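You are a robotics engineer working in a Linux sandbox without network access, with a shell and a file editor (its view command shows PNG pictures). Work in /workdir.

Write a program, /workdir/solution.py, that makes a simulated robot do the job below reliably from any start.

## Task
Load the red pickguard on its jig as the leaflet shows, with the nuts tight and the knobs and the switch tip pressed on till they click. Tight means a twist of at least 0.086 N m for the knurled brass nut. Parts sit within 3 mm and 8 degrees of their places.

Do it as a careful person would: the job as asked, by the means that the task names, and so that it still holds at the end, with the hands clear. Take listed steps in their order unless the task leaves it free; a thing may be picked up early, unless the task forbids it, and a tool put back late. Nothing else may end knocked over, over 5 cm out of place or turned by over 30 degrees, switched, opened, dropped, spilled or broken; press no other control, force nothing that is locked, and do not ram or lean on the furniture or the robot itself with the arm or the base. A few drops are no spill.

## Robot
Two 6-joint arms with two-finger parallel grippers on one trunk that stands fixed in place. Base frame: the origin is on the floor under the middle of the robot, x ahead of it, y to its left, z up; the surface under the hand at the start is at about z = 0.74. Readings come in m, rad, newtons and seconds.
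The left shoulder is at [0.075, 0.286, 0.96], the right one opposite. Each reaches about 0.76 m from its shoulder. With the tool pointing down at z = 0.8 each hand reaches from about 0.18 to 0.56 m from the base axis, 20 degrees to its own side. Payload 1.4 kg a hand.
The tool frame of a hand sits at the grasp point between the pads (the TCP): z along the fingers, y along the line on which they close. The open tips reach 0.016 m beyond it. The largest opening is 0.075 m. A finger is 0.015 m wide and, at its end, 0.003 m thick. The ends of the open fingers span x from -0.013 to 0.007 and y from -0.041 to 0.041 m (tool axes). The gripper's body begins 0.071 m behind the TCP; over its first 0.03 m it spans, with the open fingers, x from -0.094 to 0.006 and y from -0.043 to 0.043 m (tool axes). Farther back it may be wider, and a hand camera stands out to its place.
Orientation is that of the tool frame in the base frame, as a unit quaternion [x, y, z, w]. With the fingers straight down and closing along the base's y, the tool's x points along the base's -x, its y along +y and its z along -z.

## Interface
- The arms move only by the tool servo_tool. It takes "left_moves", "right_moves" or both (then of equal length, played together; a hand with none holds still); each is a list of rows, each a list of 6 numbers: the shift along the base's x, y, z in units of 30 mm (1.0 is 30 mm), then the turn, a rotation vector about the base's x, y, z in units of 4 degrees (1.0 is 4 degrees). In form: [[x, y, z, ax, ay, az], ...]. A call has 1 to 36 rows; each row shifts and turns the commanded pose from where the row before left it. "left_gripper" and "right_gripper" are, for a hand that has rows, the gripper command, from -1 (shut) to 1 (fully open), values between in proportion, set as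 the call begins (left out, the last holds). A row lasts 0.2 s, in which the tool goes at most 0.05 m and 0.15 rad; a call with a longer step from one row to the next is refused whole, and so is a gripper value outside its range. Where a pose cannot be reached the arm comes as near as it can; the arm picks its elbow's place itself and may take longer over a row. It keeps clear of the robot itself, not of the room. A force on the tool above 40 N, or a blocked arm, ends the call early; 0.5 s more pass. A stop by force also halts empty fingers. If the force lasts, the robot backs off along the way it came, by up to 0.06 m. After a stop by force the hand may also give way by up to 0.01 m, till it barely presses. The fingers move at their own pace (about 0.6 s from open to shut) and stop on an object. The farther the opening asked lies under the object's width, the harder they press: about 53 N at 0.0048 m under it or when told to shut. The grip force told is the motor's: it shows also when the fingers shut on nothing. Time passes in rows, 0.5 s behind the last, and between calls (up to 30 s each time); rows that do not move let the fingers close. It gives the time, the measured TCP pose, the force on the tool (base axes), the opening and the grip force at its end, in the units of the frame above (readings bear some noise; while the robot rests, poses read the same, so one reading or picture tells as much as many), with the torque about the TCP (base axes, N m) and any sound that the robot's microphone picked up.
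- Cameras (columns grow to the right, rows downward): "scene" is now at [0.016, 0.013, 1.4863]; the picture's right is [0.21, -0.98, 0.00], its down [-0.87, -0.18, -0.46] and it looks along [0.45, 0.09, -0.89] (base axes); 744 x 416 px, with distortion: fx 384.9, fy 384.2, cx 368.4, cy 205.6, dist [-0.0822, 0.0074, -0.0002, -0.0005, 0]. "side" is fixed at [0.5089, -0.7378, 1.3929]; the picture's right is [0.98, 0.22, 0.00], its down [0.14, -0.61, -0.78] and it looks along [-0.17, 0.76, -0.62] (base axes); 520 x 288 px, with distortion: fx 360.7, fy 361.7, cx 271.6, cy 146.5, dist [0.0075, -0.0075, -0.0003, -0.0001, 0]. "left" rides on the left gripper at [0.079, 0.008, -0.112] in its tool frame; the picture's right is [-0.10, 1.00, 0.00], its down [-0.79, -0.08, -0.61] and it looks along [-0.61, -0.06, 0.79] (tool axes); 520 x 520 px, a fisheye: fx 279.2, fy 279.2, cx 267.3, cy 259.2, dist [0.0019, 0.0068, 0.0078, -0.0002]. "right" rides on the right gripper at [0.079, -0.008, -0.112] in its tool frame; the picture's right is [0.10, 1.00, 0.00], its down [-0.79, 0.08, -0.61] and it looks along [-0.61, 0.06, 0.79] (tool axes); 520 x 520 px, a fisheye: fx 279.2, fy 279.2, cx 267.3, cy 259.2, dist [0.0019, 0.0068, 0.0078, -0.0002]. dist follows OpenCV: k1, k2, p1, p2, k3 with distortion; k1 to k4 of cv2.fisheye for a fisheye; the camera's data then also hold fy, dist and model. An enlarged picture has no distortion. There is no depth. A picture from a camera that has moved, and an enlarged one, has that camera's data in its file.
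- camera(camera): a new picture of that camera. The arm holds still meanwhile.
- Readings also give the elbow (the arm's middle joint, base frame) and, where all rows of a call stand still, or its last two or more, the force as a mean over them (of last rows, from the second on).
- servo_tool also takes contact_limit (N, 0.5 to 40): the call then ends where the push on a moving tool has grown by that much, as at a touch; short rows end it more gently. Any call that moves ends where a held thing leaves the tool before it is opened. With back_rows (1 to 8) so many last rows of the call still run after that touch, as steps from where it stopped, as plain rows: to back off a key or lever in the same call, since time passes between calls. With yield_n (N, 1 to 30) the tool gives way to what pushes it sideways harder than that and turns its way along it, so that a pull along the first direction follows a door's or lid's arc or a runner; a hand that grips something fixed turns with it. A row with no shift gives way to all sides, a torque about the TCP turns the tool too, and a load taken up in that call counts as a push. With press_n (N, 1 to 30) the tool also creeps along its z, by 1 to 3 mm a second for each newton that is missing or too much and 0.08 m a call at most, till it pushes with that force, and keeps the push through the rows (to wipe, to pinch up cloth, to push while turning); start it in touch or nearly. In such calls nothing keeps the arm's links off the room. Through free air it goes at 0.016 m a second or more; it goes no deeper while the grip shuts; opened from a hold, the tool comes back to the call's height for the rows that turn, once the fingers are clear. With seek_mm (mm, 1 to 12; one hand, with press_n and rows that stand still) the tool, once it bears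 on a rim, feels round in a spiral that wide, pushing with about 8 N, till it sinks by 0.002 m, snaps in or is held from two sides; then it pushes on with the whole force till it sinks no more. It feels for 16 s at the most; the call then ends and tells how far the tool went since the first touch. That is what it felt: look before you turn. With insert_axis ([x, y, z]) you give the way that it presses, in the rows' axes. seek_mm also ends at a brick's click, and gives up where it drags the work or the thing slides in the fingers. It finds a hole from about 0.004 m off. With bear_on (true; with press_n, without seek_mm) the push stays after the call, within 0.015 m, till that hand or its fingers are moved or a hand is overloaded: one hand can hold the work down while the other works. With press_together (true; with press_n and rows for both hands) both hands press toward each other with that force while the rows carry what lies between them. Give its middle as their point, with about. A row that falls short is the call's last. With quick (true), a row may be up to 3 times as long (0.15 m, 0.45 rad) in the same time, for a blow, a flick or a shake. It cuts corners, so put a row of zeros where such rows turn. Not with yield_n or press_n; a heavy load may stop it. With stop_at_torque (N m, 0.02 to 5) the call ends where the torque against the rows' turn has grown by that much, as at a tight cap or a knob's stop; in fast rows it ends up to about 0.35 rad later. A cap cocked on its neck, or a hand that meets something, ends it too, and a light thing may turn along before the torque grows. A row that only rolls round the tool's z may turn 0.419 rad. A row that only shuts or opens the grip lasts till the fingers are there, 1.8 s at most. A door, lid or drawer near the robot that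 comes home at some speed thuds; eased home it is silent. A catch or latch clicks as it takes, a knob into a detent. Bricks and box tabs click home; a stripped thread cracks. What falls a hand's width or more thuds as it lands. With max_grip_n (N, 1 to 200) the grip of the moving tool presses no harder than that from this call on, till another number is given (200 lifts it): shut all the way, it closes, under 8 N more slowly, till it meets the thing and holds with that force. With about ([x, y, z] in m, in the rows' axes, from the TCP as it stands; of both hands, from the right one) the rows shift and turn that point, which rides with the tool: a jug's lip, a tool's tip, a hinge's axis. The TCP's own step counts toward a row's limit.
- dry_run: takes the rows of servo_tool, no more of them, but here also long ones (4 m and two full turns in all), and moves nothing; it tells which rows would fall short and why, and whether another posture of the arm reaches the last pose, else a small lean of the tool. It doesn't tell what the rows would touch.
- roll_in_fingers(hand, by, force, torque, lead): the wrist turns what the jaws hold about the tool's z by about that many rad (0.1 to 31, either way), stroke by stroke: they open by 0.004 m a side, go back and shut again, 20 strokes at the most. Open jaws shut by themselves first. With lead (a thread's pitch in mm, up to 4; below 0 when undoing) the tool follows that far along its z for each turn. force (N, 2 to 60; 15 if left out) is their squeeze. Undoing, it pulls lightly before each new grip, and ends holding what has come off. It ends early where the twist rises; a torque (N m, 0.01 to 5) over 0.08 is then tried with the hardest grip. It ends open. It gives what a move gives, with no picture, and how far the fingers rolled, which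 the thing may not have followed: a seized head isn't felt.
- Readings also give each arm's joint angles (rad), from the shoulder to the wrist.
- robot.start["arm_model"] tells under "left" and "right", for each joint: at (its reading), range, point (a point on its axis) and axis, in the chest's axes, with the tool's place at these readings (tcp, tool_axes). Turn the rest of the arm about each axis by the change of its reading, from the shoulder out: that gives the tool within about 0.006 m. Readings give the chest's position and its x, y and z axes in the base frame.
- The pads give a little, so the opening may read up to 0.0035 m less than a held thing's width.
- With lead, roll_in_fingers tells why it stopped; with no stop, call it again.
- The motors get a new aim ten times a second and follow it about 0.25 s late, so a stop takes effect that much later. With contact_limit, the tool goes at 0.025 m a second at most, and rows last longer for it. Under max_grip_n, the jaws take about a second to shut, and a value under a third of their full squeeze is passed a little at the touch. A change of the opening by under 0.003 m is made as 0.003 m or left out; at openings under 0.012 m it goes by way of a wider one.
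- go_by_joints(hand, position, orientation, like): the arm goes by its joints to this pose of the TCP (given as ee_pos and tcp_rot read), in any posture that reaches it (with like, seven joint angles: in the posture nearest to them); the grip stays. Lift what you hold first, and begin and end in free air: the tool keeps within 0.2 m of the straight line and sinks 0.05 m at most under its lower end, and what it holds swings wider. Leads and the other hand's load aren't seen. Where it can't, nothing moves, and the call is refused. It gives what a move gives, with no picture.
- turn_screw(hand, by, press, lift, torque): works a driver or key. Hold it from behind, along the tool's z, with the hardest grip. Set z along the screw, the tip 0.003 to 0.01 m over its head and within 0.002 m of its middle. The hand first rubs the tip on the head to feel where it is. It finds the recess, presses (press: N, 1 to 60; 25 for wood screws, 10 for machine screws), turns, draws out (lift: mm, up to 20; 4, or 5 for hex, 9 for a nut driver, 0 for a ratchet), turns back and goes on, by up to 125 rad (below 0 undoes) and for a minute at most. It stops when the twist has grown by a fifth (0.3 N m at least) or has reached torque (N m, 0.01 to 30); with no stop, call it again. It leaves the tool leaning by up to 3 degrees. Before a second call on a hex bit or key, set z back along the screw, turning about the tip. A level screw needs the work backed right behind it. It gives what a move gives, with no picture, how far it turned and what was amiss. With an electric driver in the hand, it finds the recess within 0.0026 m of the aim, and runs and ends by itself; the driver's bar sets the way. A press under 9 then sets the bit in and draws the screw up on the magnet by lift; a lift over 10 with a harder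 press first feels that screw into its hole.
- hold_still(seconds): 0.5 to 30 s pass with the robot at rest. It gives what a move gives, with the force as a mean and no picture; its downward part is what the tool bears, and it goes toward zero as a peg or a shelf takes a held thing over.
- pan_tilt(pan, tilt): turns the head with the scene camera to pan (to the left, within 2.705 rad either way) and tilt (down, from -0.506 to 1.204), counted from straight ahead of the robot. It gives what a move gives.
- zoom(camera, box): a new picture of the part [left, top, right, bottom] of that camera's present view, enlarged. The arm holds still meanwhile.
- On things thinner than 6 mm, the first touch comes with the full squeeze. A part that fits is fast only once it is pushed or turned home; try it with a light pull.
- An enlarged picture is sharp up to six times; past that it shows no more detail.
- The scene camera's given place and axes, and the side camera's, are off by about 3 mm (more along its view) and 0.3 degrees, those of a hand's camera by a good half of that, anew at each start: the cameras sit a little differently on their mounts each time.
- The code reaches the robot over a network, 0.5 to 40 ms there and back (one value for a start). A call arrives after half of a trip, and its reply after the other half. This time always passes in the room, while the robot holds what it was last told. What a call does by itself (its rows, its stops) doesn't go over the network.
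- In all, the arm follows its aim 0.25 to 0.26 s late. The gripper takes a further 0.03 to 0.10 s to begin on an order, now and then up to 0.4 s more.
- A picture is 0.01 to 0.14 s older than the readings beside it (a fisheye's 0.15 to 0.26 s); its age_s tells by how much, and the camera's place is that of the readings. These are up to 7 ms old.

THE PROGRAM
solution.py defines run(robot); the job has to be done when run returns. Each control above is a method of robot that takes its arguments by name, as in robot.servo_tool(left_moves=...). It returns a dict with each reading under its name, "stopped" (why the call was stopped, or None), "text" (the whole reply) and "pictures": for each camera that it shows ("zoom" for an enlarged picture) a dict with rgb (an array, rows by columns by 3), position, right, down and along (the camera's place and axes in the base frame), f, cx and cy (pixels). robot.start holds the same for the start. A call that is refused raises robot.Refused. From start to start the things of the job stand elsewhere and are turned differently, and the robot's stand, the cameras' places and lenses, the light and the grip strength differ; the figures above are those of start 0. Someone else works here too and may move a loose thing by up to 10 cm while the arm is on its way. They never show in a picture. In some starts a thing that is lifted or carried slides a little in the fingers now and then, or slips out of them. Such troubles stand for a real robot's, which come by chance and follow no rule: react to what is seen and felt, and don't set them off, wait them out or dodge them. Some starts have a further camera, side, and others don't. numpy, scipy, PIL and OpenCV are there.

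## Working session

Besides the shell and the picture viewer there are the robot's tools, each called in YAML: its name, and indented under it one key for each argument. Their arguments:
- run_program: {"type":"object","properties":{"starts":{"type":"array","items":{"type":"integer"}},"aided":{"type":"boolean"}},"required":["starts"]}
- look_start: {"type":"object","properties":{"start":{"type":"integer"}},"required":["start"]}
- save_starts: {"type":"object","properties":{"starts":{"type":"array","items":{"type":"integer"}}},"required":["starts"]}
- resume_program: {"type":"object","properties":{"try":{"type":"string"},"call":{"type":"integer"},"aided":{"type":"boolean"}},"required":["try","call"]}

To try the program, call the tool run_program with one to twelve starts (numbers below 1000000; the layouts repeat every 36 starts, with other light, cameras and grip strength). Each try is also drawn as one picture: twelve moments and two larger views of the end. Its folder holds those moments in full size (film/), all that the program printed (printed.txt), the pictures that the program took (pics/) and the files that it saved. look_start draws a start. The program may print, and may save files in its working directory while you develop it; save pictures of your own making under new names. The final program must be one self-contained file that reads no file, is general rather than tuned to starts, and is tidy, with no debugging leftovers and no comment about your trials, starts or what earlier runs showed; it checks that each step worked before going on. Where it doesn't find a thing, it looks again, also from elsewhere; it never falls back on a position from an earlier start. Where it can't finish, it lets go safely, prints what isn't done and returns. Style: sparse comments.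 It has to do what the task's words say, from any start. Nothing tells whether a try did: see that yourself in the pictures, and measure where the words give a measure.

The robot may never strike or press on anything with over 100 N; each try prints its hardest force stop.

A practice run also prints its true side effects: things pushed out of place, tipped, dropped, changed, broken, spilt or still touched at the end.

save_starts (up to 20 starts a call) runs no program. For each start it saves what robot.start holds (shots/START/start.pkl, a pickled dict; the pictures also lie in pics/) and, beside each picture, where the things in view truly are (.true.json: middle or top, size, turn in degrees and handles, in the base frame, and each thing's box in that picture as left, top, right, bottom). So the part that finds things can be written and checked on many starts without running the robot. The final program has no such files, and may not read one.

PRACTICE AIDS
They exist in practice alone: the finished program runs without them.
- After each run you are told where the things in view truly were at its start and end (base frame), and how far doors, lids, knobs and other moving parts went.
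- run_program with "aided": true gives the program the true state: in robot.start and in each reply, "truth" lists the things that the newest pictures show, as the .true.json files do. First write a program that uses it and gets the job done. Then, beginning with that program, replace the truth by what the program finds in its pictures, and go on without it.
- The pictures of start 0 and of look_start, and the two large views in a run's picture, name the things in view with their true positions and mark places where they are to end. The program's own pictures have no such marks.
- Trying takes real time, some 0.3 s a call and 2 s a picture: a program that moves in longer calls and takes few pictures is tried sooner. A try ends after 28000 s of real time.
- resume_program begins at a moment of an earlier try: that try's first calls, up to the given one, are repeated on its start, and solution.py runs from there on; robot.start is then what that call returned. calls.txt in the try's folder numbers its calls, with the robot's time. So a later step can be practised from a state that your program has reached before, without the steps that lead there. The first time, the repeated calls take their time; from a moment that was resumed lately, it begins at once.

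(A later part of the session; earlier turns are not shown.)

```bash
cd /workdir; ls -R runs/003_start0; cat runs/003_start0/printed.txt | head -70; cat runs/003_start0/calls.txt
```

```text
runs/003_start0:
calls.txt
film
film.png
pics
printed.txt
solution.py

runs/003_start0/film:
00_0s.png
01_0s.png
02_0s.png
03_4s.png
04_4s.png
05_4s.png
06_4s.png
07_4s.png
08_4s.png
09_4s.png
10_4s.png
11_4s.png

runs/003_start0/pics:
000_left.json
000_left.png
000_right.json
000_right.png
000_scene.json
000_scene.png
000_side.json
000_side.png
003_scene.json
003_scene.png
004_zoom.json
004_zoom.png
005_zoom.json
005_zoom.png
006_zoom.json
006_zoom.png
007_zoom.json
007_zoom.png
008_zoom.json
008_zoom.png
009_zoom.json
009_zoom.png
010_zoom.json
010_zoom.png
011_zoom.json
011_zoom.png
dict_keys(['stopped', 'text', 'time', 'left_ee_pos', 'left_tcp_rot', 'left_ft_force', 'left_moment', 'left_width', 'left_grip_force', 'left_joint angles', 'left_elbow', 'right_ee_pos', 'right_tcp_rot', 'right_ft_force', 'right_moment', 'right_width', 'right_grip_force', 'right_joint angles', 'right_elbow', 'chest position', 'chest axes', 'head pan, tilt', 'truth', 'pictures', 'arm_model'])
['Refused', '__class__', '__delattr__', '__dict__', '__dir__', '__doc__', '__eq__', '__firstlineno__', '__format__', '__ge__', '__getattr__', '__getattribute__', '__getstate__', '__gt__', '__hash__', '__init__', '__init_subclass__', '__le__', '__lt__', '__module__', '__ne__', '__new__', '__reduce__', '__reduce_ex__', '__repr__', '__setattr__', '__sizeof__', '__static_attributes__', '__str__', '__subclasshook__', '__weakref__', '_answer', '_n', 'start']
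time: 2.5
left_ee_pos: [0.2523, 0.3823, 1.0346]
left_tcp_rot: [0.001, 1.0, 0.004, 0.007]
left_ft_force: [-1.6, -0.8, -1.4]
left_moment: [0.03, -0.01, 0.0]
left_width: 0.075
left_grip_force: 0.0
left_joint angles: [-0.333, -0.077, 0.0, 1.677, 1.524, 1.574, -0.335]
left_elbow: [0.06, 0.2999, 1.2231]
left hand out of reach, approached as far as the arm can: row 9 (row 9: joint 4 at its end (1 is at the shoulder); short by 0.013 m and 0.0 rad)
right_ee_pos: [0.2625, -0.4094, 1.0337]
right_tcp_rot: [0.0, 1.0, -0.004, -0.002]
right_ft_force: [-0.4, 0.7, 0.4]
right_moment: [0.01, -0.01, 0.06]
right_width: 0.075
right_grip_force: 0.1
right_joint angles: [-0.414, 0.009, 0.0, 1.602, 1.529, 1.578, -0.414]
right_elbow: [0.081, -0.3089, 1.224]
left joints allow a turn about the tool's z of: [0.698, -1.571]
right joints allow a turn about the tool's z of: [0.0, 0.0]
chest position: [0.0, 0.0001, 0.96]
chest axes: [[1.0, 0.0, 0.0], [0.0, 1.0, 0.0], [0.0, 0.0, 1.0]]
head pan, tilt: [0.206, 1.096]
dict_keys(['stopped', 'text', 'time', 'left_ee_pos', 'left_tcp_rot', 'left_ft_force', 'left_moment', 'left_width', 'left_grip_force', 'left_joint angles', 'left_elbow', 'left hand out of reach, approached as far as the arm can', 'right_ee_pos', 'right_tcp_rot', 'right_ft_force', 'right_moment', 'right_width', 'right_grip_force', 'right_joint angles', 'right_elbow', "left joints allow a turn about the tool's z of", "right joints allow a turn about the tool's z of", 'chest position', 'chest axes', 'head pan, tilt', 'truth', 'pictures'])
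dict_keys([])
time: 3.6
left_ee_pos: [0.2523, 0.3824, 1.0346]
left_tcp_rot: [0.001, 1.0, 0.004, 0.007]
left_ft_force: [0.2, -0.8, -1.2]
left_moment: [0.01, 0.0, 0.01]
left_width: 0.075
left_grip_force: 0.1
left_joint angles: [-0.333, -0.077, 0.0, 1.677, 1.524, 1.574, -0.333]
left_elbow: [0.06, 0.2999, 1.2231]
right_ee_pos: [0.2625, -0.4093, 1.0337]
right_tcp_rot: [0.0, 1.0, -0.003, -0.001]
right_ft_force: [-0.2, 0.7, -0.7]
right_moment: [-0.05, -0.03, -0.02]
right_width: 0.075
right_grip_force: 0.0
right_joint angles: [-0.414, 0.01, 0.0, 1.602, 1.531, 1.576, -0.414]
right_elbow: [0.081, -0.3089, 1.224]
chest position: [0.0, 0.0001, 0.96]
chest axes: [[1.0, 0.0, 0.0], [0.0, 1.0, 0.0], [0.0, 0.0, 1.0]]
head pan, tilt: [0.15, 0.951]
dict_keys([])
taken
2.26 times; it has an f, cx and cy of its own
{'position': array([0.0258, 0.0108, 1.4963]), 'right': array([ 0.1491, -0.9888,  0.    ]), 'down': array([-0.8048, -0.1214, -0.5811]), 'along': array([ 0.5746,  0.0866, -0.8139]), 'f': 870.5, 'cx': 356.3, 'cy': 383.8, 'age_s': 0.102, 'rgb': (417, 744, 3)}
5.06 times; it has an f, cx and cy of its own
{'position': array([0.0258, 0.0108, 1.4963]), 'right': array([ 0.1491, -0.9888,  0.    ]), 'down': array([-0.8047, -0.1213, -0.5811]), 'along': array([ 0.5746,  0.0866, -0.8138]), 'f': 1948.8, 'cx': 569.6, 'cy': 750.5, 'age_s': 0.099, 'rgb': (417, 744, 3)}
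5.06 times; it has an f, cx and cy of its own
{'position': array([0.0258, 0.0108, 1.4963]), 'right': array([ 0.1491, -0.9888,  0.    ]), 'down': array([-0.8047, -0.1213, -0.5811]), 'along': array([ 0.5746,  0.0866, -0.8138]), 'f': 1946.7, 'cx': 157.6, 'cy': 750.2, 'age_s': 0.119, 'rgb': (417, 744, 3)}
5.17 times; it has an f, cx and cy of its own
{'position': array([0.0258, 0.0108, 1.4963]), 'right': array([ 0.1491, -0.9888,  0.    ]), 'down': array([-0.8047, -0.1213, -0.5811]), 'along': array([ 0.5746,  0.0866, -0.8138]), 'f': 1989.0, 'cx': 572.0, 'cy': 393.9, 'age_s': 0.106, 'rgb': (417, 744, 3)}
5.16 times; it has an f, cx and cy of its own
{'position': array([0.0258, 0.0108, 1.4963]), 'right': array([ 0.1491, -0.9888,  0.    ]), 'down': array([-0.8047, -0.1213, -0.5811]), 'along': array([ 0.5746,  0.0866, -0.8138]), 'f': 1986.8, 'cx': 155.1, 'cy': 393.9, 'age_s': 0.116, 'rgb': (417, 744, 3)}
2.25 times; it has an f, cx and cy of its own
{'position': array([0.0258, 0.0108, 1.4963]), 'right': array([ 0.1491, -0.9888,  0.    ]), 'down': array([-0.8047, -0.1213, -0.5811]), 'along': array([ 0.5746,  0.0866, -0.8138]), 'f': 867.9, 'cx': 414.6, 'cy': 12.6, 'age_s': 0.112, 'rgb': (417, 744, 3)}
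2.22 times; it has an f, cx and cy of its own
{'position': array([0.0259, 0.0108, 1.4963]), 'right': array([ 0.1491, -0.9888,  0.    ]), 'down': array([-0.8047, -0.1213, -0.5811]), 'along': array([ 0.5746,  0.0866, -0.8138]), 'f': 855.5, 'cx': 667.4, 'cy': 58.3, 'age_s': 0.099, 'rgb': (417, 744, 3)}
1.98 times; it has an f, cx and cy of its own
{'position': array([0.0259, 0.0108, 1.4963]), 'right': array([ 0.1491, -0.9888,  0.    ]), 'down': array([-0.8047, -0.1213, -0.5811]), 'along': array([ 0.5746,  0.0866, -0.8138]), 'f': 762.8, 'cx': 98.9, 'cy': 52.4, 'age_s': 0.109, 'rgb': (417, 744, 3)}
1 2.5 s servo_tool
2 3.6 s pan_tilt
3 3.6 s camera
4 3.6 s zoom
5 3.6 s zoom
6 3.6 s zoom
7 3.6 s zoom
8 3.6 s zoom
9 3.7 s zoom
10 3.7 s zoom
11 3.7 s zoom
```

View /workdir/runs/003_start0/film.png

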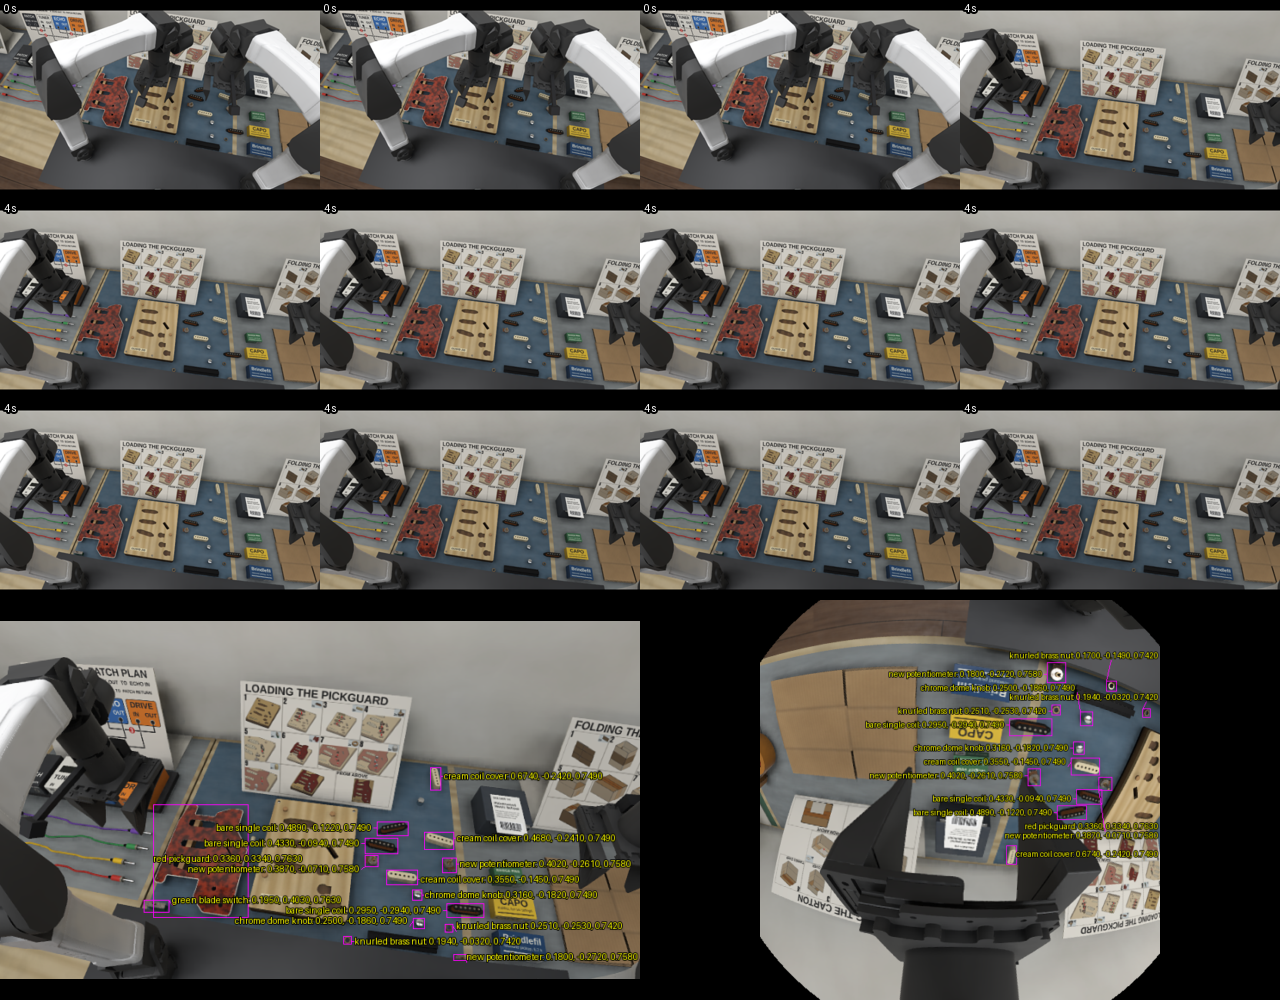

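View /workdir/pics/m0.png

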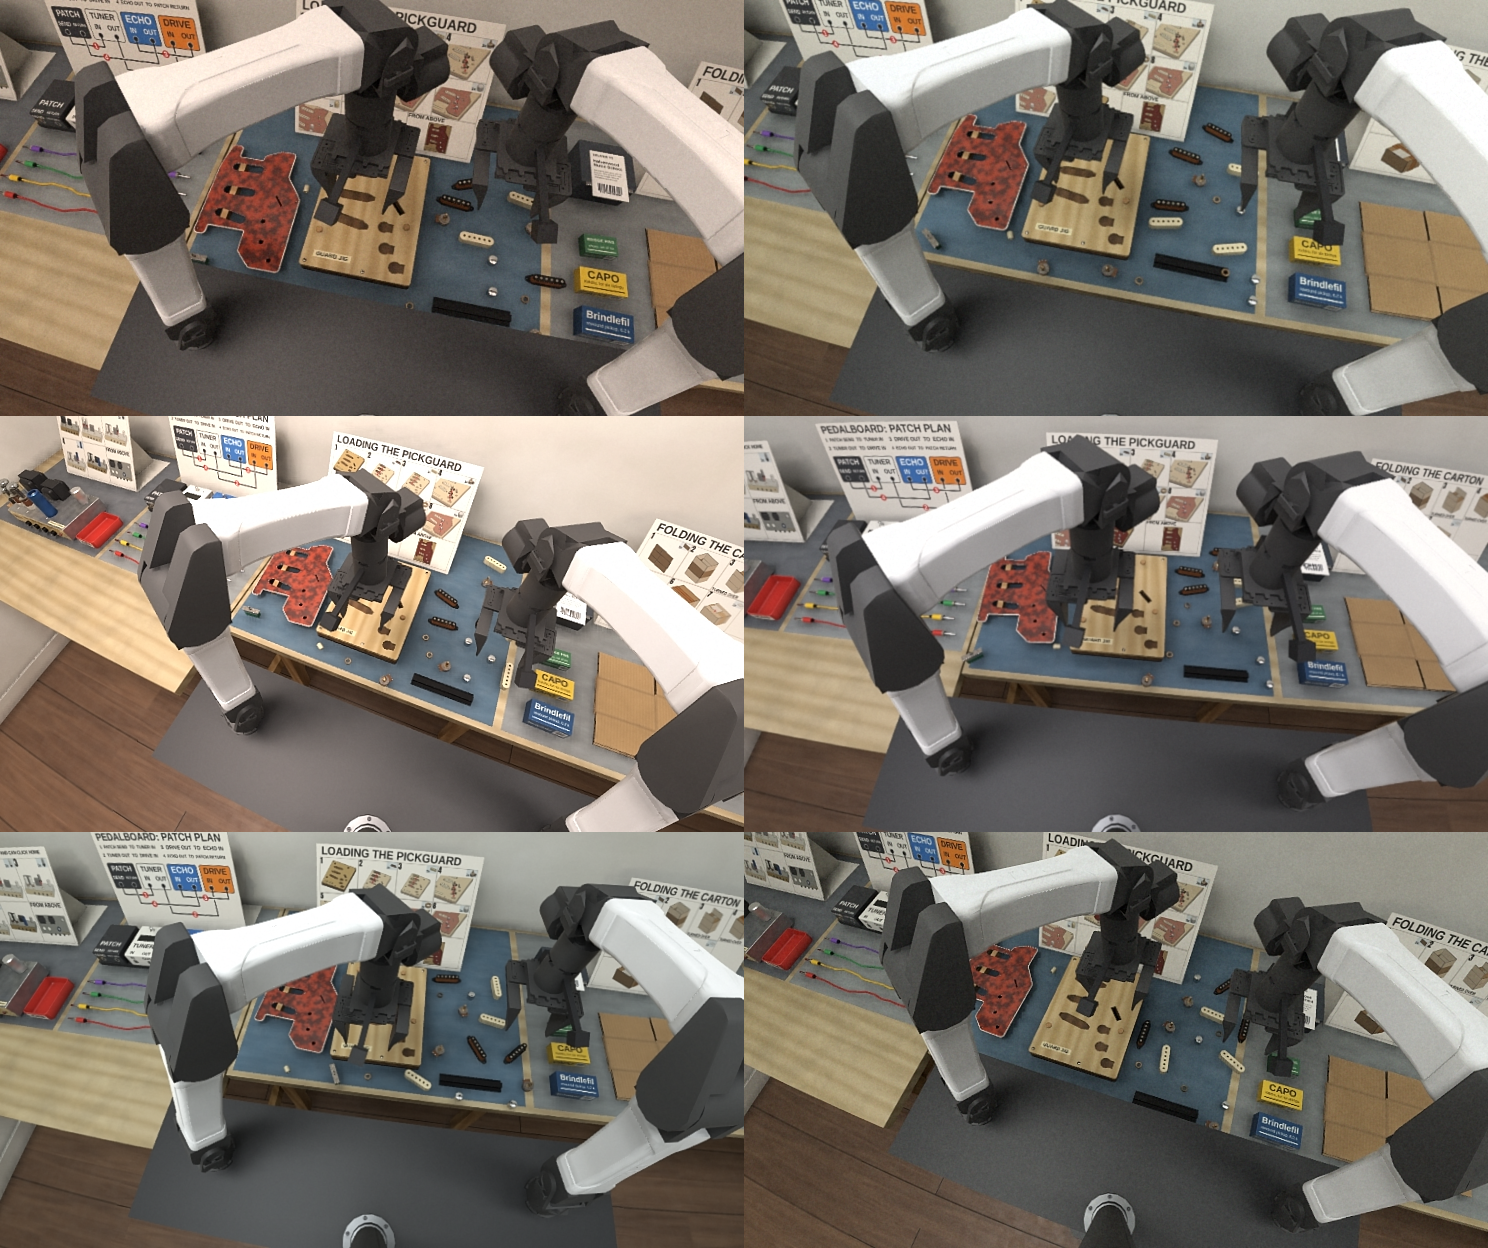

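```bash
cd /workdir; python3 - <<'EOF'
import cv2,numpy as np
r=lambda i:cv2.imread(f'runs/003_start0/pics/{i:03d}_zoom.png')
cv2.imwrite('pics/a.png',np.vstack([np.hstack([r(5),r(6)]),np.hstack([r(7),r(8)])]))
cv2.imwrite('pics/b.png',np.vstack([np.hstack([r(4),r(9)]),np.hstack([r(10),r(11)])]))
EOF
```

```text
(no output)
```

View /workdir/pics/a.png

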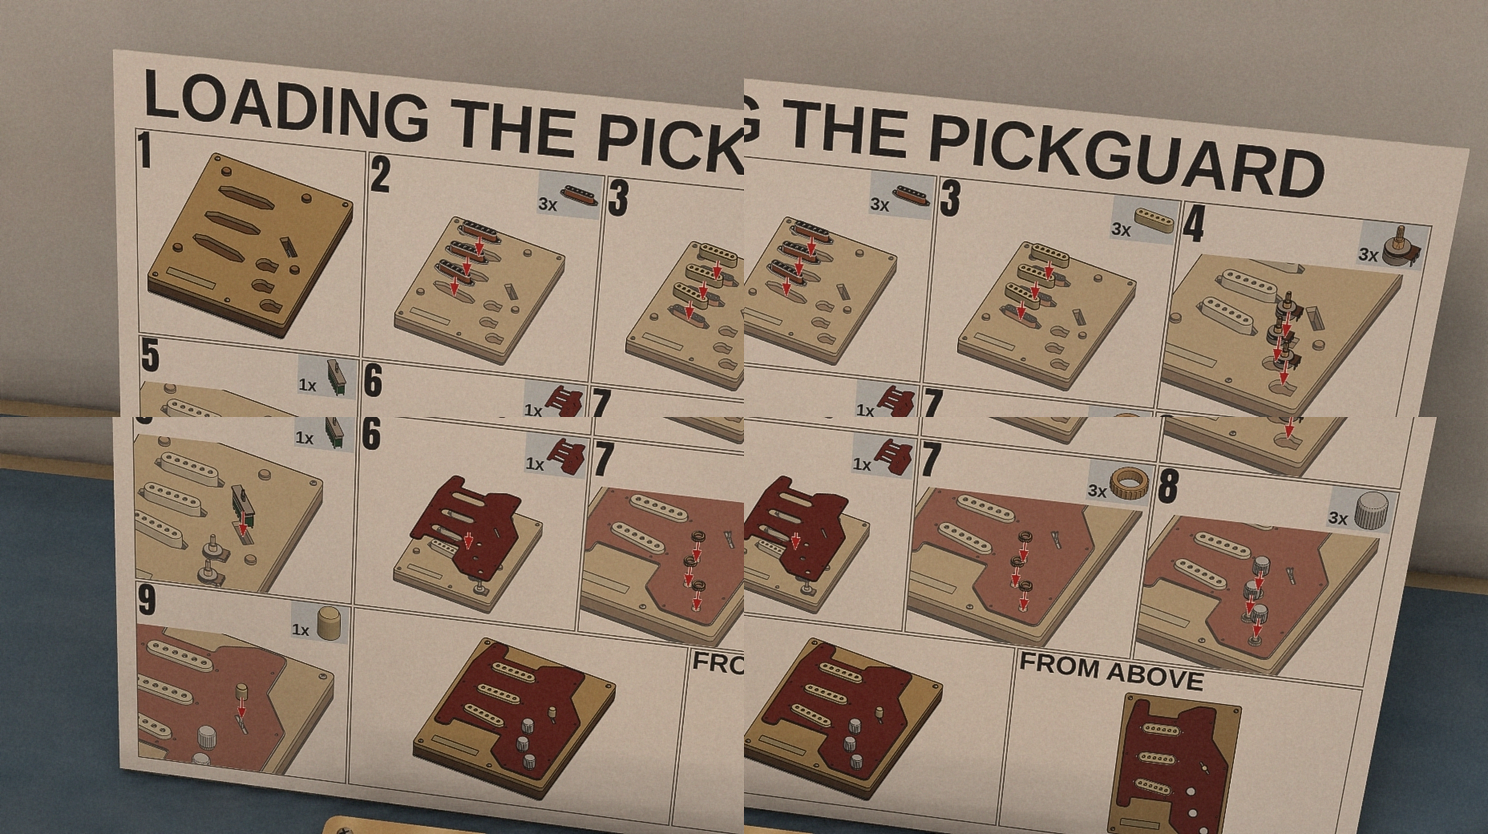

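View /workdir/pics/b.png

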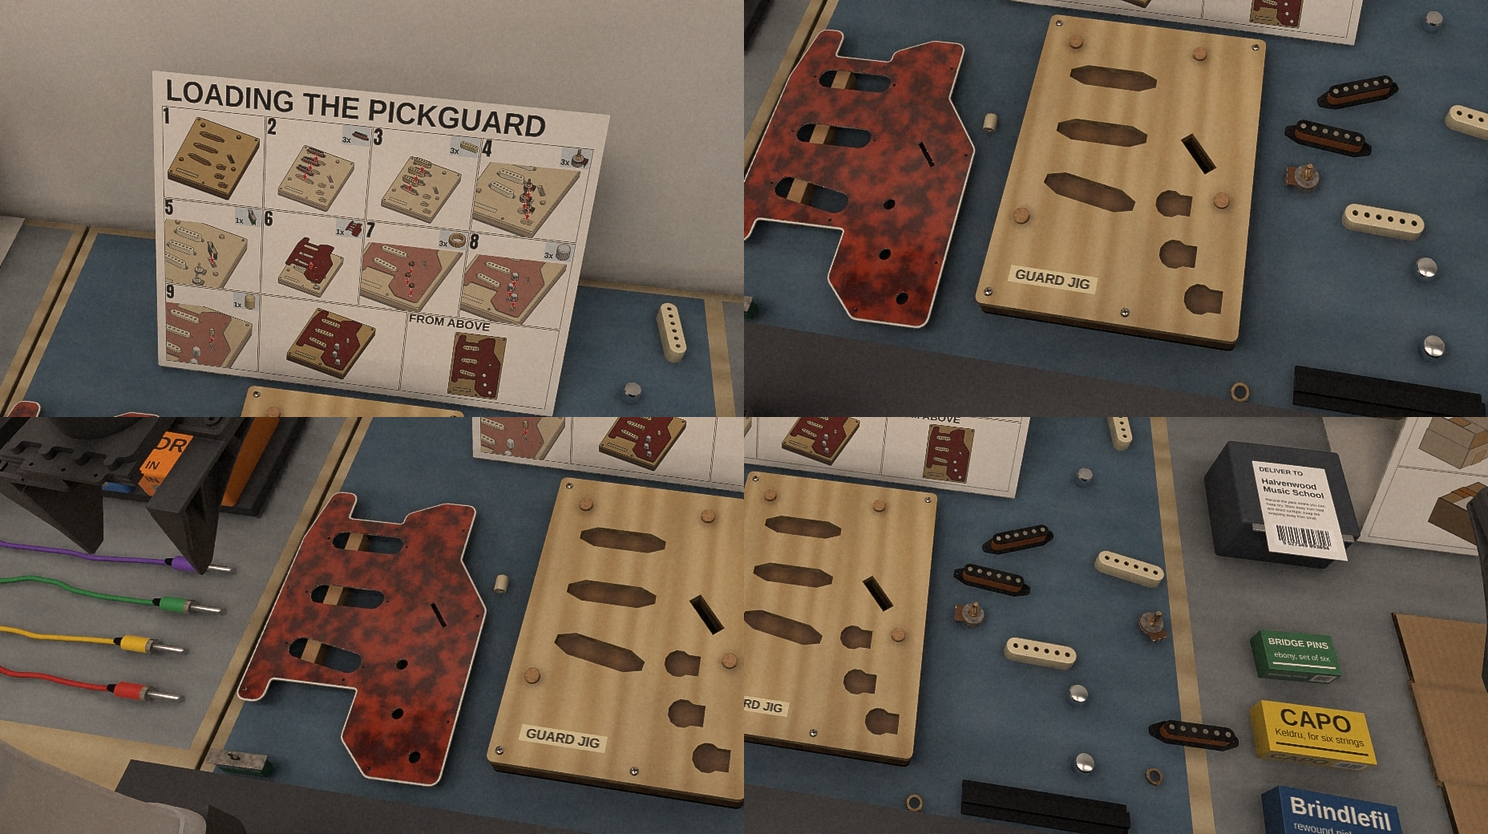

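```bash
cd /workdir; python3 - <<'EOF'
import json,glob,collections
allp=collections.defaultdict(list)
for i in range(18):
    seen={}
    for f in glob.glob(f'shots/{i}/pics/*.true.json'):
        for t in json.load(open(f))['things']:
            seen[(t['name'],tuple(t['centre']))]=t
    print(i,dict(collections.Counter(k[0].split()[-1] for k in seen)))
    for k,t in seen.items(): allp[k[0]].append((i,t))
for n,l in allp.items():
    print(n,set(tuple(t['size']) for i,t in l), set(t['tilt'] for i,t in l), set(t['centre'][2] for i,t in l), set(k for i,t in l for k in t))
    if n in('red pickguard','green blade switch') or len(l)<20:
        print('   ',[(i,t['centre'][:2],t['yaw']) for i,t in l])
import numpy as np,cv2
im=np.full((800,1200,3),255,np.uint8)
cols={'red pickguard':(0,0,255),'bare single coil':(0,0,0),'cream coil cover':(0,200,200),'new potentiometer':(0,100,200),'green blade switch':(0,200,0),'knurled brass nut':(255,0,255),'chrome dome knob':(255,0,0)}
for x in np.arange(0,0.8,0.1): cv2.line(im,(0,int(800-x*1000)),(1200,int(800-x*1000)),(200,200,200)); cv2.putText(im,f'{x:.1f}',(0,int(800-x*1000)),0,0.5,(0,0,0))
for y in np.arange(-0.6,0.6,0.1): cv2.line(im,(int(600-y*1000),0),(int(600-y*1000),800),(200,200,200)); cv2.putText(im,f'{y:.1f}',(int(600-y*1000),790),0,0.5,(0,0,0))
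for n,l in allp.items():
    for i,t in l:
        c=t['centre']; p=(int(600-c[1]*1000),int(800-c[0]*1000)); a=np.radians(t['yaw']); L=t['size'][0]*500 if 'guard' not in n else 20
        cv2.circle(im,p,4,cols.get(n,(128,128,128)),-1)
        if 'nut' not in n and 'knob' not in n: cv2.line(im,p,(int(p[0]-L*np.sin(a)),int(p[1]-L*np.cos(a))),cols.get(n,(128,128,128)),1)
cv2.imwrite('pics/a.png',im)
EOF
```

```text
0 {'pickguard': 1, 'coil': 3, 'cover': 3, 'potentiometer': 3, 'switch': 1, 'nut': 3, 'knob': 2}
1 {'pickguard': 1, 'coil': 3, 'cover': 3, 'potentiometer': 3, 'switch': 1, 'nut': 3, 'knob': 2}
2 {'pickguard': 1, 'coil': 3, 'cover': 3, 'potentiometer': 3, 'switch': 1, 'nut': 3, 'knob': 2}
3 {'pickguard': 1, 'coil': 3, 'cover': 3, 'potentiometer': 3, 'switch': 1, 'nut': 2, 'knob': 3}
4 {'pickguard': 1, 'coil': 3, 'cover': 3, 'potentiometer': 3, 'switch': 1, 'nut': 2, 'knob': 3}
5 {'pickguard': 1, 'coil': 3, 'cover': 3, 'potentiometer': 3, 'switch': 1, 'nut': 3, 'knob': 2}
6 {'pickguard': 1, 'coil': 3, 'cover': 3, 'potentiometer': 3, 'switch': 1, 'nut': 3, 'knob': 2}
7 {'pickguard': 1, 'coil': 3, 'cover': 3, 'potentiometer': 3, 'switch': 1, 'nut': 3, 'knob': 2}
8 {'pickguard': 1, 'coil': 3, 'cover': 3, 'potentiometer': 3, 'switch': 1, 'nut': 3, 'knob': 2}
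9 {'pickguard': 1, 'coil': 3, 'cover': 3, 'potentiometer': 3, 'switch': 1, 'nut': 3, 'knob': 2}
10 {'pickguard': 1, 'coil': 3, 'cover': 3, 'potentiometer': 3, 'switch': 1, 'nut': 3, 'knob': 2}
11 {'pickguard': 1, 'coil': 3, 'cover': 3, 'potentiometer': 3, 'switch': 1, 'nut': 3, 'knob': 2}
12 {'pickguard': 1, 'coil': 3, 'cover': 3, 'potentiometer': 3, 'switch': 1, 'nut': 3, 'knob': 2}
13 {'pickguard': 1, 'coil': 3, 'cover': 3, 'potentiometer': 3, 'switch': 1, 'nut': 3, 'knob': 2}
14 {'pickguard': 1, 'coil': 3, 'cover': 3, 'potentiometer': 3, 'switch': 1, 'nut': 3, 'knob': 2}
15 {'pickguard': 1, 'coil': 3, 'cover': 3, 'potentiometer': 3, 'switch': 1, 'nut': 3, 'knob': 2}
16 {'pickguard': 1, 'coil': 3, 'cover': 3, 'potentiometer': 3, 'switch': 1, 'nut': 3, 'knob': 2}
17 {'pickguard': 1, 'coil': 3, 'cover': 3, 'potentiometer': 3, 'switch': 1, 'nut': 2, 'knob': 3}
red pickguard {(0.202, 0.278, 0.002)} {0} {0.763} {'name', 'tilt', 'yaw', 'foot_top_z', 'box', 'size', 'centre'}
    [(0, [0.336, 0.334], -89.0), (1, [0.422, 0.382], -90.0), (2, [0.461, 0.425], -85.0), (3, [0.471, 0.296], -86.0), (4, [0.476, 0.254], -96.0), (5, [0.382, 0.466], -92.0), (6, [0.422, 0.332], -90.0), (7, [0.422, 0.232], -90.0), (8, [0.467, 0.322], -89.0), (9, [0.519, 0.225], -81.0), (10, [0.425, 0.381], -80.0), (11, [0.436, 0.378], -89.0), (12, [0.416, 0.27], -80.0), (13, [0.479, 0.279], -89.0), (14, [0.418, 0.28], -95.0), (15, [0.525, 0.278], -92.0), (16, [0.475, 0.349], -91.0), (17, [0.522, 0.432], -90.0)]
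bare single coil {(0.084, 0.021, 0.019)} {0} {0.749} {'name', 'tilt', 'yaw', 'foot_top_z', 'box', 'size', 'centre'}
cream coil cover {(0.07, 0.019, 0.018)} {0} {0.749} {'name', 'tilt', 'yaw', 'foot_top_z', 'box', 'size', 'centre'}
new potentiometer {(0.03, 0.024, 0.036)} {0} {0.758} {'name', 'tilt', 'yaw', 'foot_top_z', 'box', 'size', 'centre'}
green blade switch {(0.05, 0.012, 0.046)} {0} {0.763} {'name', 'tilt', 'yaw', 'foot_top_z', 'box', 'size', 'centre'}
    [(0, [0.195, 0.403], -89.0), (1, [0.236, 0.428], 55.0), (2, [0.315, 0.485], -85.0), (3, [0.287, 0.372], 126.0), (4, [0.278, 0.125], 25.0), (5, [0.174, 0.515], 43.0), (6, [0.216, 0.121], -69.0), (7, [0.242, 0.218], 133.0), (8, [0.29, 0.344], 85.0), (9, [0.324, 0.256], -120.0), (10, [0.225, 0.262], 119.0), (11, [0.257, 0.311], 64.0), (12, [0.23, 0.261], 79.0), (13, [0.292, 0.137], 10.0), (14, [0.239, 0.12], -67.0), (15, [0.345, 0.292], -73.0), (16, [0.303, 0.204], 119.0), (17, [0.343, 0.502], 96.0)]
knurled brass nut {(0.015, 0.015, 0.005)} {0, 180} {0.742, 0.756} {'name', 'tilt', 'yaw', 'foot_top_z', 'box', 'size', 'centre'}
chrome dome knob {(0.019, 0.019, 0.019)} {0} {0.749} {'name', 'tilt', 'yaw', 'foot_top_z', 'box', 'size', 'centre'}
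```

View /workdir/pics/a.png

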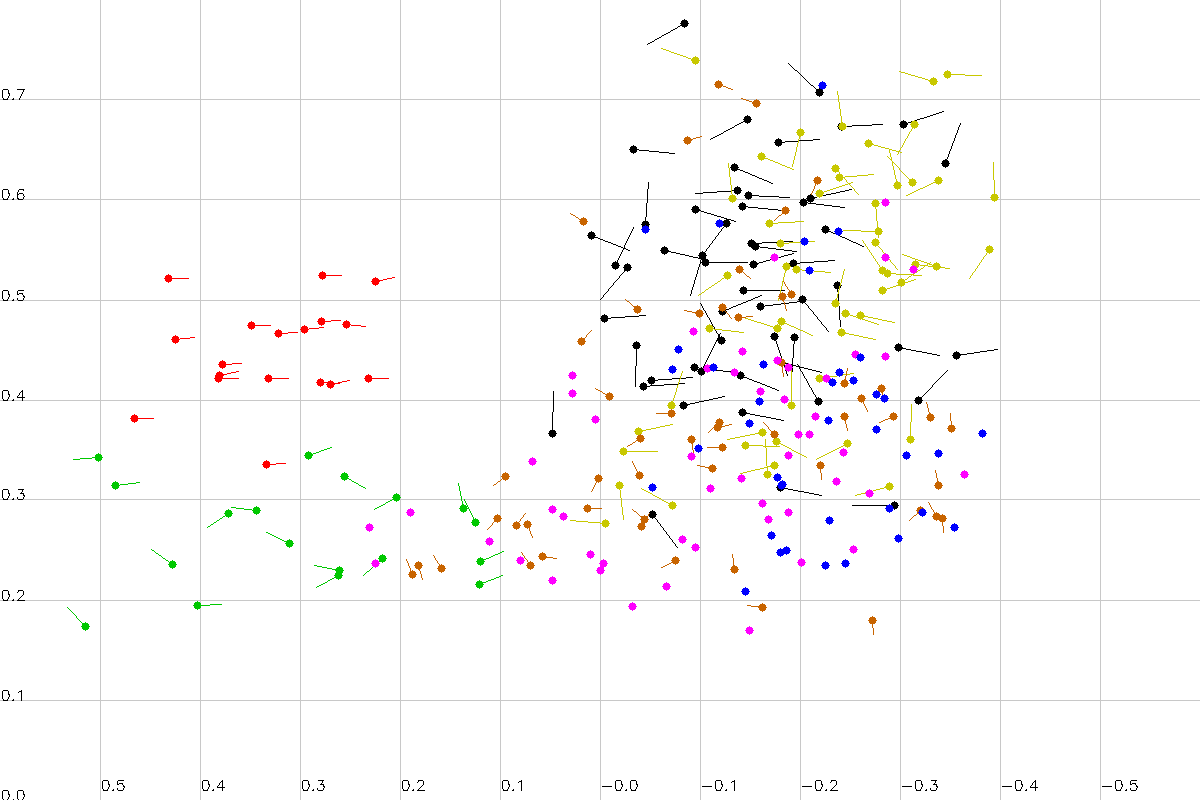

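```bash
mkdir -p /workdir/dev; cd /workdir/dev; cat > kin0.py <<'EOF'
import pickle,numpy as np
from scipy.spatial.transform import Rotation as Ro
np.set_printoptions(precision=5,suppress=True)
for side in('left','right'):
  acc=[]
  for i in range(18):
    d=pickle.load(open(f'/workdir/shots/{i}/start.pkl','rb'))
    m=d['arm_model'][side]
    idx=[0,1,3,4,5,6]
    q=np.array(m['at'])[idx]; P=np.array(m['point'])[idx]; A=np.array(m['axis'])[idx]
    tcp=np.array(m['tcp']); Rt=np.array(m['tool_axes']).T
    ref=np.array([0,0,np.pi/2,np.pi/2,np.pi/2,0])
    for j in range(6):
        R=Ro.from_rotvec(A[j]/np.linalg.norm(A[j])*(ref[j]-q[j])).as_matrix()
        for k in range(j+1,6): P[k]=P[j]+R@(P[k]-P[j]); A[k]=R@A[k]
        tcp=P[j]+R@(tcp-P[j]); Rt=R@Rt
    acc.append(np.vstack([P,A,tcp,Rt]))
  acc=np.array(acc); print(side); print(acc.mean(0)); print(acc.std(0).max())
for i in range(6):
    d=pickle.load(open(f'/workdir/shots/{i}/start.pkl','rb'))
    for s in ('left','right'):
        R=Ro.from_quat(d[s+'_tcp_rot']).as_matrix(); p=d['pictures'][s]
        print(i,s,R.T@(p['position']-d[s+'_ee_pos']),R.T@p['along'],p['f'],p['cx'],p['cy'],p['rgb'].shape)
    p=d['pictures']['scene'];print(p['f'],p['cx'],p['cy'],p['rgb'].shape,d['pictures']['side']['position'],d['pictures']['side']['rgb'].shape)
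EOF
python3 kin0.py; cd ..; cat > solution.py <<'EOF'
import numpy as np, cv2, pickle, time, os
from scipy.spatial.transform import Rotation as Ro
np.set_printoptions(precision=2,suppress=True)
def run(robot):
    print(os.getcwd(), os.cpu_count())
    s = robot.start
    cmd=np.array(s['right_ee_pos']); R0=Ro.from_quat(s['right_tcp_rot'])
    def mv(d,n=1,pad=0,**k):
        nonlocal cmd
        d=np.array(d,float)/1000; cmd=cmd+d
        t=time.time()
        r=robot.servo_tool(right_moves=[list(d/0.03/n)+[0,0,0]]*n+[[0]*6]*pad,**k)
        print(d*1000,'err',(np.array(r['right_ee_pos'])-cmd)*1000,np.degrees((Ro.from_quat(r['right_tcp_rot'])*R0.inv()).as_rotvec()),'F',r['right_ft_force'],'t',r['time'],round(time.time()-t,2),r['stopped'])
        return r
    mv([0,0,0]); mv([0,0,0])
    r=mv([50,0,-150],8); print(r['text'])
    mv([0,0,0]); mv([0,0,0],pad=4)
    for ax in range(3):
        for sg in (1,-1):
            for i in range(7):
                d=[0,0,0]; d[ax]=sg*1.0; mv(d)
    for ax in range(3):
        for sg in (1,-1):
            for i in range(2):
                d=[0,0,0]; d[ax]=sg*10.0; mv(d,2)
    r=robot.hold_still(seconds=3); print(r['text'])
    t=time.time(); robot.camera(camera='right'); print(time.time()-t)
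    t=time.time(); r=robot.zoom(camera='right',box=[160,150,360,350]); print(time.time()-t,r['text'],{k:(v if k!='rgb' else v.shape) for k,v in r['pictures']['zoom'].items()})
    r=robot.dry_run(right_moves=[[10,5,0,0,0,0]]); print(r)
EOF
```

```text
left
[[ 0.06     0.3     -0.0409 ]
 [ 0.08     0.29999  0.     ]
 [ 0.07999  0.29998  0.26401]
 [ 0.32501  0.29997  0.32401]
 [ 0.3645   0.29998  0.25001]
 [ 0.32499  0.3      0.21471]
 [ 0.       0.      -1.     ]
 [ 0.00001  1.       0.     ]
 [ 0.00001  1.      -0.     ]
 [ 0.00001  1.      -0.     ]
 [ 1.00001 -0.00001  0.00003]
 [-0.00003  0.00001  1.00001]
 [ 0.281    0.29999  0.08371]
 [-1.00002 -0.00001  0.00003]
 [ 0.       1.      -0.00001]
 [-0.00004 -0.      -1.00001]]
9.105422360315745e-05
right
[[ 0.06    -0.3     -0.0409 ]
 [ 0.07999 -0.29998 -0.     ]
 [ 0.07999 -0.29997  0.26399]
 [ 0.32501 -0.29998  0.324  ]
 [ 0.36451 -0.3      0.25001]
 [ 0.32499 -0.30001  0.21469]
 [ 0.       0.       1.     ]
 [-0.00001  1.00001  0.     ]
 [-0.00001  1.00001 -0.     ]
 [-0.00001  1.00001 -0.     ]
 [-1.00001 -0.00001  0.00001]
 [-0.00003 -0.00001 -1.00001]
 [ 0.28099 -0.3      0.0837 ]
 [-1.00001  0.00001 -0.00003]
 [ 0.00001  1.00002 -0.00001]
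 [ 0.00002  0.      -1.00001]]
7.200051248508321e-05
0 left [ 0.07966  0.00683 -0.11251] [-0.61082 -0.0587   0.78952] 279.2 267.3 259.2 (520, 520, 3)
0 right [ 0.07956 -0.00761 -0.11239] [-0.60994  0.06032  0.79017] 279.2 267.3 259.2 (520, 520, 3)
384.9 368.4 205.6 (416, 744, 3) [ 0.5089 -0.7378  1.3929] (288, 520, 3)
1 left [ 0.07982  0.00819 -0.11253] [-0.60882 -0.05962  0.79115] 279.2 267.3 259.2 (520, 520, 3)
1 right [ 0.07898 -0.00738 -0.11245] [-0.60878  0.06047  0.79097] 279.2 267.3 259.2 (520, 520, 3)
385.0 368.4 205.6 (416, 744, 3) [ 0.6721 -0.5394  1.4773] (288, 520, 3)
2 left [ 0.07974  0.00846 -0.11276] [-0.60828 -0.05996  0.79144] 279.2 267.3 259.2 (520, 520, 3)
2 right [ 0.07877 -0.00665 -0.11256] [-0.60872  0.05801  0.79135] 279.2 267.3 259.2 (520, 520, 3)
321.6 368.4 205.6 (416, 744, 3) [0.6557 0.139  1.7998] (288, 520, 3)
3 left [ 0.07815  0.00656 -0.11248] [-0.6087  -0.05828  0.79129] 279.2 267.3 259.2 (520, 520, 3)
3 right [ 0.07943 -0.00825 -0.11268] [-0.60838  0.05963  0.79133] 279.2 267.3 259.2 (520, 520, 3)
335.4 368.4 205.6 (416, 744, 3) [0.7021 0.1379 1.8018] (288, 520, 3)
4 left [ 0.07881  0.00663 -0.11252] [-0.61049 -0.0607   0.7898 ] 279.2 267.3 259.2 (520, 520, 3)
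4 right [ 0.07943 -0.00838 -0.11277] [-0.60942  0.05999  0.79051] 279.2 267.3 259.2 (520, 520, 3)
322.6 368.4 205.6 (416, 744, 3) [ 0.1084 -0.0536  1.7385] (288, 520, 3)
5 left [ 0.0803   0.00767 -0.11231] [-0.60944 -0.05899  0.79072] 279.2 267.3 259.2 (520, 520, 3)
5 right [ 0.07933 -0.00752 -0.11269] [-0.60958  0.06045  0.79046] 279.2 267.3 259.2 (520, 520, 3)
326.4 368.4 205.6 (416, 744, 3) [0.1415 0.1501 1.8486] (288, 520, 3)
```

run_program:
  starts: [0]

```text
start 0: the program ran to its end; ended at 50 s after 63 calls; force stops 0; side effects: none; picture: runs/004_start0/film.png
truly, at the start (base frame, m): red pickguard middle [0.336, 0.334, 0.763], turned -89.0 degrees; bare single coil middle [0.489, -0.122, 0.749], turned -69.0 degrees; cream coil cover middle [0.674, -0.242, 0.749], turned 7.0 degrees; new potentiometer middle [0.387, -0.071, 0.758], turned 92.0 degrees; bare single coil middle [0.433, -0.094, 0.749], turned -97.0 degrees; cream coil cover middle [0.468, -0.241, 0.749], turned -102.0 degrees; new potentiometer middle [0.18, -0.272, 0.758], turned -175.0 degrees; bare single coil middle [0.295, -0.294, 0.749], turned 91.0 degrees; cream coil cover middle [0.355, -0.145, 0.749], turned -92.0 degrees; new potentiometer middle [0.402, -0.261, 0.758], turned -156.0 degrees; green blade switch middle [0.195, 0.403, 0.763], turned -89.0 degrees; knurled brass nut middle [0.251, -0.253, 0.742], turned -164.0 degrees; chrome dome knob middle [0.316, -0.182, 0.749], turned -19.0 degrees; knurled brass nut middle [0.194, -0.032, 0.742], turned 162.0 degrees; chrome dome knob middle [0.25, -0.186, 0.749], turned -86.0 degrees; knurled brass nut middle [0.17, -0.149, 0.742], turned 170.0 degrees
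truly, at the end (base frame, m): red pickguard middle [0.336, 0.334, 0.763], turned -89.0 degrees; bare single coil middle [0.489, -0.122, 0.749], turned -69.0 degrees; cream coil cover middle [0.674, -0.242, 0.749], turned 7.0 degrees; new potentiometer middle [0.387, -0.071, 0.758], turned 92.0 degrees; bare single coil middle [0.433, -0.094, 0.749], turned -97.0 degrees; cream coil cover middle [0.468, -0.241, 0.749], turned -102.0 degrees; new potentiometer middle [0.18, -0.272, 0.758], turned -175.0 degrees; bare single coil middle [0.295, -0.294, 0.749], turned 91.0 degrees; cream coil cover middle [0.355, -0.145, 0.749], turned -92.0 degrees; new potentiometer middle [0.402, -0.261, 0.758], turned -156.0 degrees; green blade switch middle [0.195, 0.403, 0.763], turned -89.0 degrees; knurled brass nut middle [0.251, -0.253, 0.742], turned -164.0 degrees; chrome dome knob middle [0.316, -0.182, 0.749], turned -19.0 degrees; knurled brass nut middle [0.194, -0.032, 0.742], turned 162.0 degrees; chrome dome knob middle [0.25, -0.186, 0.749], turned -86.0 degrees; knurled brass nut middle [0.17, -0.149, 0.742], turned 170.0 degrees
r [-0.6  1.   1.3] [ 0.12 -0.46 -0.23] F [-1.3, -1.1, 0.7] t 37.6 0.66 None
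[-10.   0.   0.] err [-1.7 -1.9 -5.2] [-0.46  0.92  0.  ] F [2.4, 0.7, -0.3] t 38.6 0.75 None
[-10.   0.   0.] err [ 0.1 -0.9 -3.5] [-0.34  0.57  0.12] F [1.3, 1.0, -0.1] t 39.5 0.74 None
[ 0. 10.  0.] err [-1.7 -2.5 -2.3] [-0.12  0.34  0.  ] F [-0.2, -0.7, -0.1] t 40.4 1.05 None
[ 0. 10.  0.] err [ 0.1 -1.2  2.1] [ 0.23 -0.46  0.11] F [-0.6, -0.1, -0.5] t 41.3 0.72 None
[  0. -10.   0.] err [-0.5  1.7 -0.3] [ 0.11  0.   -0.11] F [1.4, 1.0, 0.9] t 42.2 0.65 None
[  0. -10.   0.] err [-2.   0.6 -4.2] [-0.35  0.69 -0.11] F [0.7, 0.4, 0.2] t 43.1 0.65 None
[ 0.  0. 10.] err [-4.3 -1.6 -7. ] [-0.46  0.92 -0.11] F [-0.9, 0.0, 0.5] t 44.0 0.65 None
[ 0.  0. 10.] err [-3.5 -0.7 -6.9] [-0.46  0.8  -0.11] F [0.1, -0.7, -0.2] t 45.0 0.68 None
[  0.   0. -10.] err [0.5 1.2 0.8] [ 0.   -0.23 -0.12] F [0.8, 0.8, 0.3] t 45.9 1.07 None
[  0.   0. -10.] err [1.  1.7 3.5] [ 0.23 -0.57 -0.12] F [-0.7, -0.4, 0.2] t 46.8 0.64 None
time: 50.3
left_ee_pos: [0.2645, 0.0697, 1.0069]
left_tcp_rot: [0.002, 1.0, -0.002, 0.003]
left_ft_force: [0.5, 0.0, -0.1]
left_mean force: [0.13, -0.03, 0.14]
left_moment: [0.01, -0.01, -0.05]
left_width: 0.075
left_grip_force: 0.0
left_joint angles: [0.749, 0.257, 0.0, 1.428, 1.45, 1.573, 0.744]
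left_elbow: [0.1241, 0.2411, 1.2149]
right_ee_pos: [0.3552, -0.1331, 0.8506]
right_tcp_rot: [-0.001, 1.0, 0.005, 0.004]
right_ft_force: [-0.5, -0.8, -0.4]
right_mean force: [-0.04, 0.11, 0.28]
right_moment: [0.0, 0.06, -0.03]
right_width: 0.075
right_grip_force: 0.1
right_joint angles: [0.456, 0.49, 0.0, 1.735, 0.904, 1.566, 0.452]
right_elbow: [0.19, -0.2369, 1.1931]
chest position: [0.0, 0.0001, 0.96]
chest axes: [[1.0, 0.0, 0.0], [0.0, 1.0, 0.0], [0.0, 0.0, 1.0]]
head pan, tilt: [0.206, 1.096]
1.3435654640197754
0.8273525238037109 2.35 times; it has an f, cx and cy of its own {'position': array([ 0.27, -0.14,  0.96]), 'right': array([-0.1 ,  0.99,  0.01]), 'down': array([0.78, 0.07, 0.62]), 'along': array([ 0.62,  0.07, -0.78]), 'f': 656.8, 'cx': 280.6, 'cy': 285.9, 'age_s': 0.226, 'rgb': (520, 520, 3)}
{'stopped': None, 'text': 'right hand would fall short: row 1 (row 1: joint 4 at its end (1 is at the shoulder); short by 0.191 m and 0.0 rad; no clear posture reaches the last pose from here)', 'right hand would fall short': 'row 1 (row 1: joint 4 at its end (1 is at the shoulder); short by 0.191 m and 0.0 rad; no clear posture reaches the last pose from here)', 'pictures': {}}
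```

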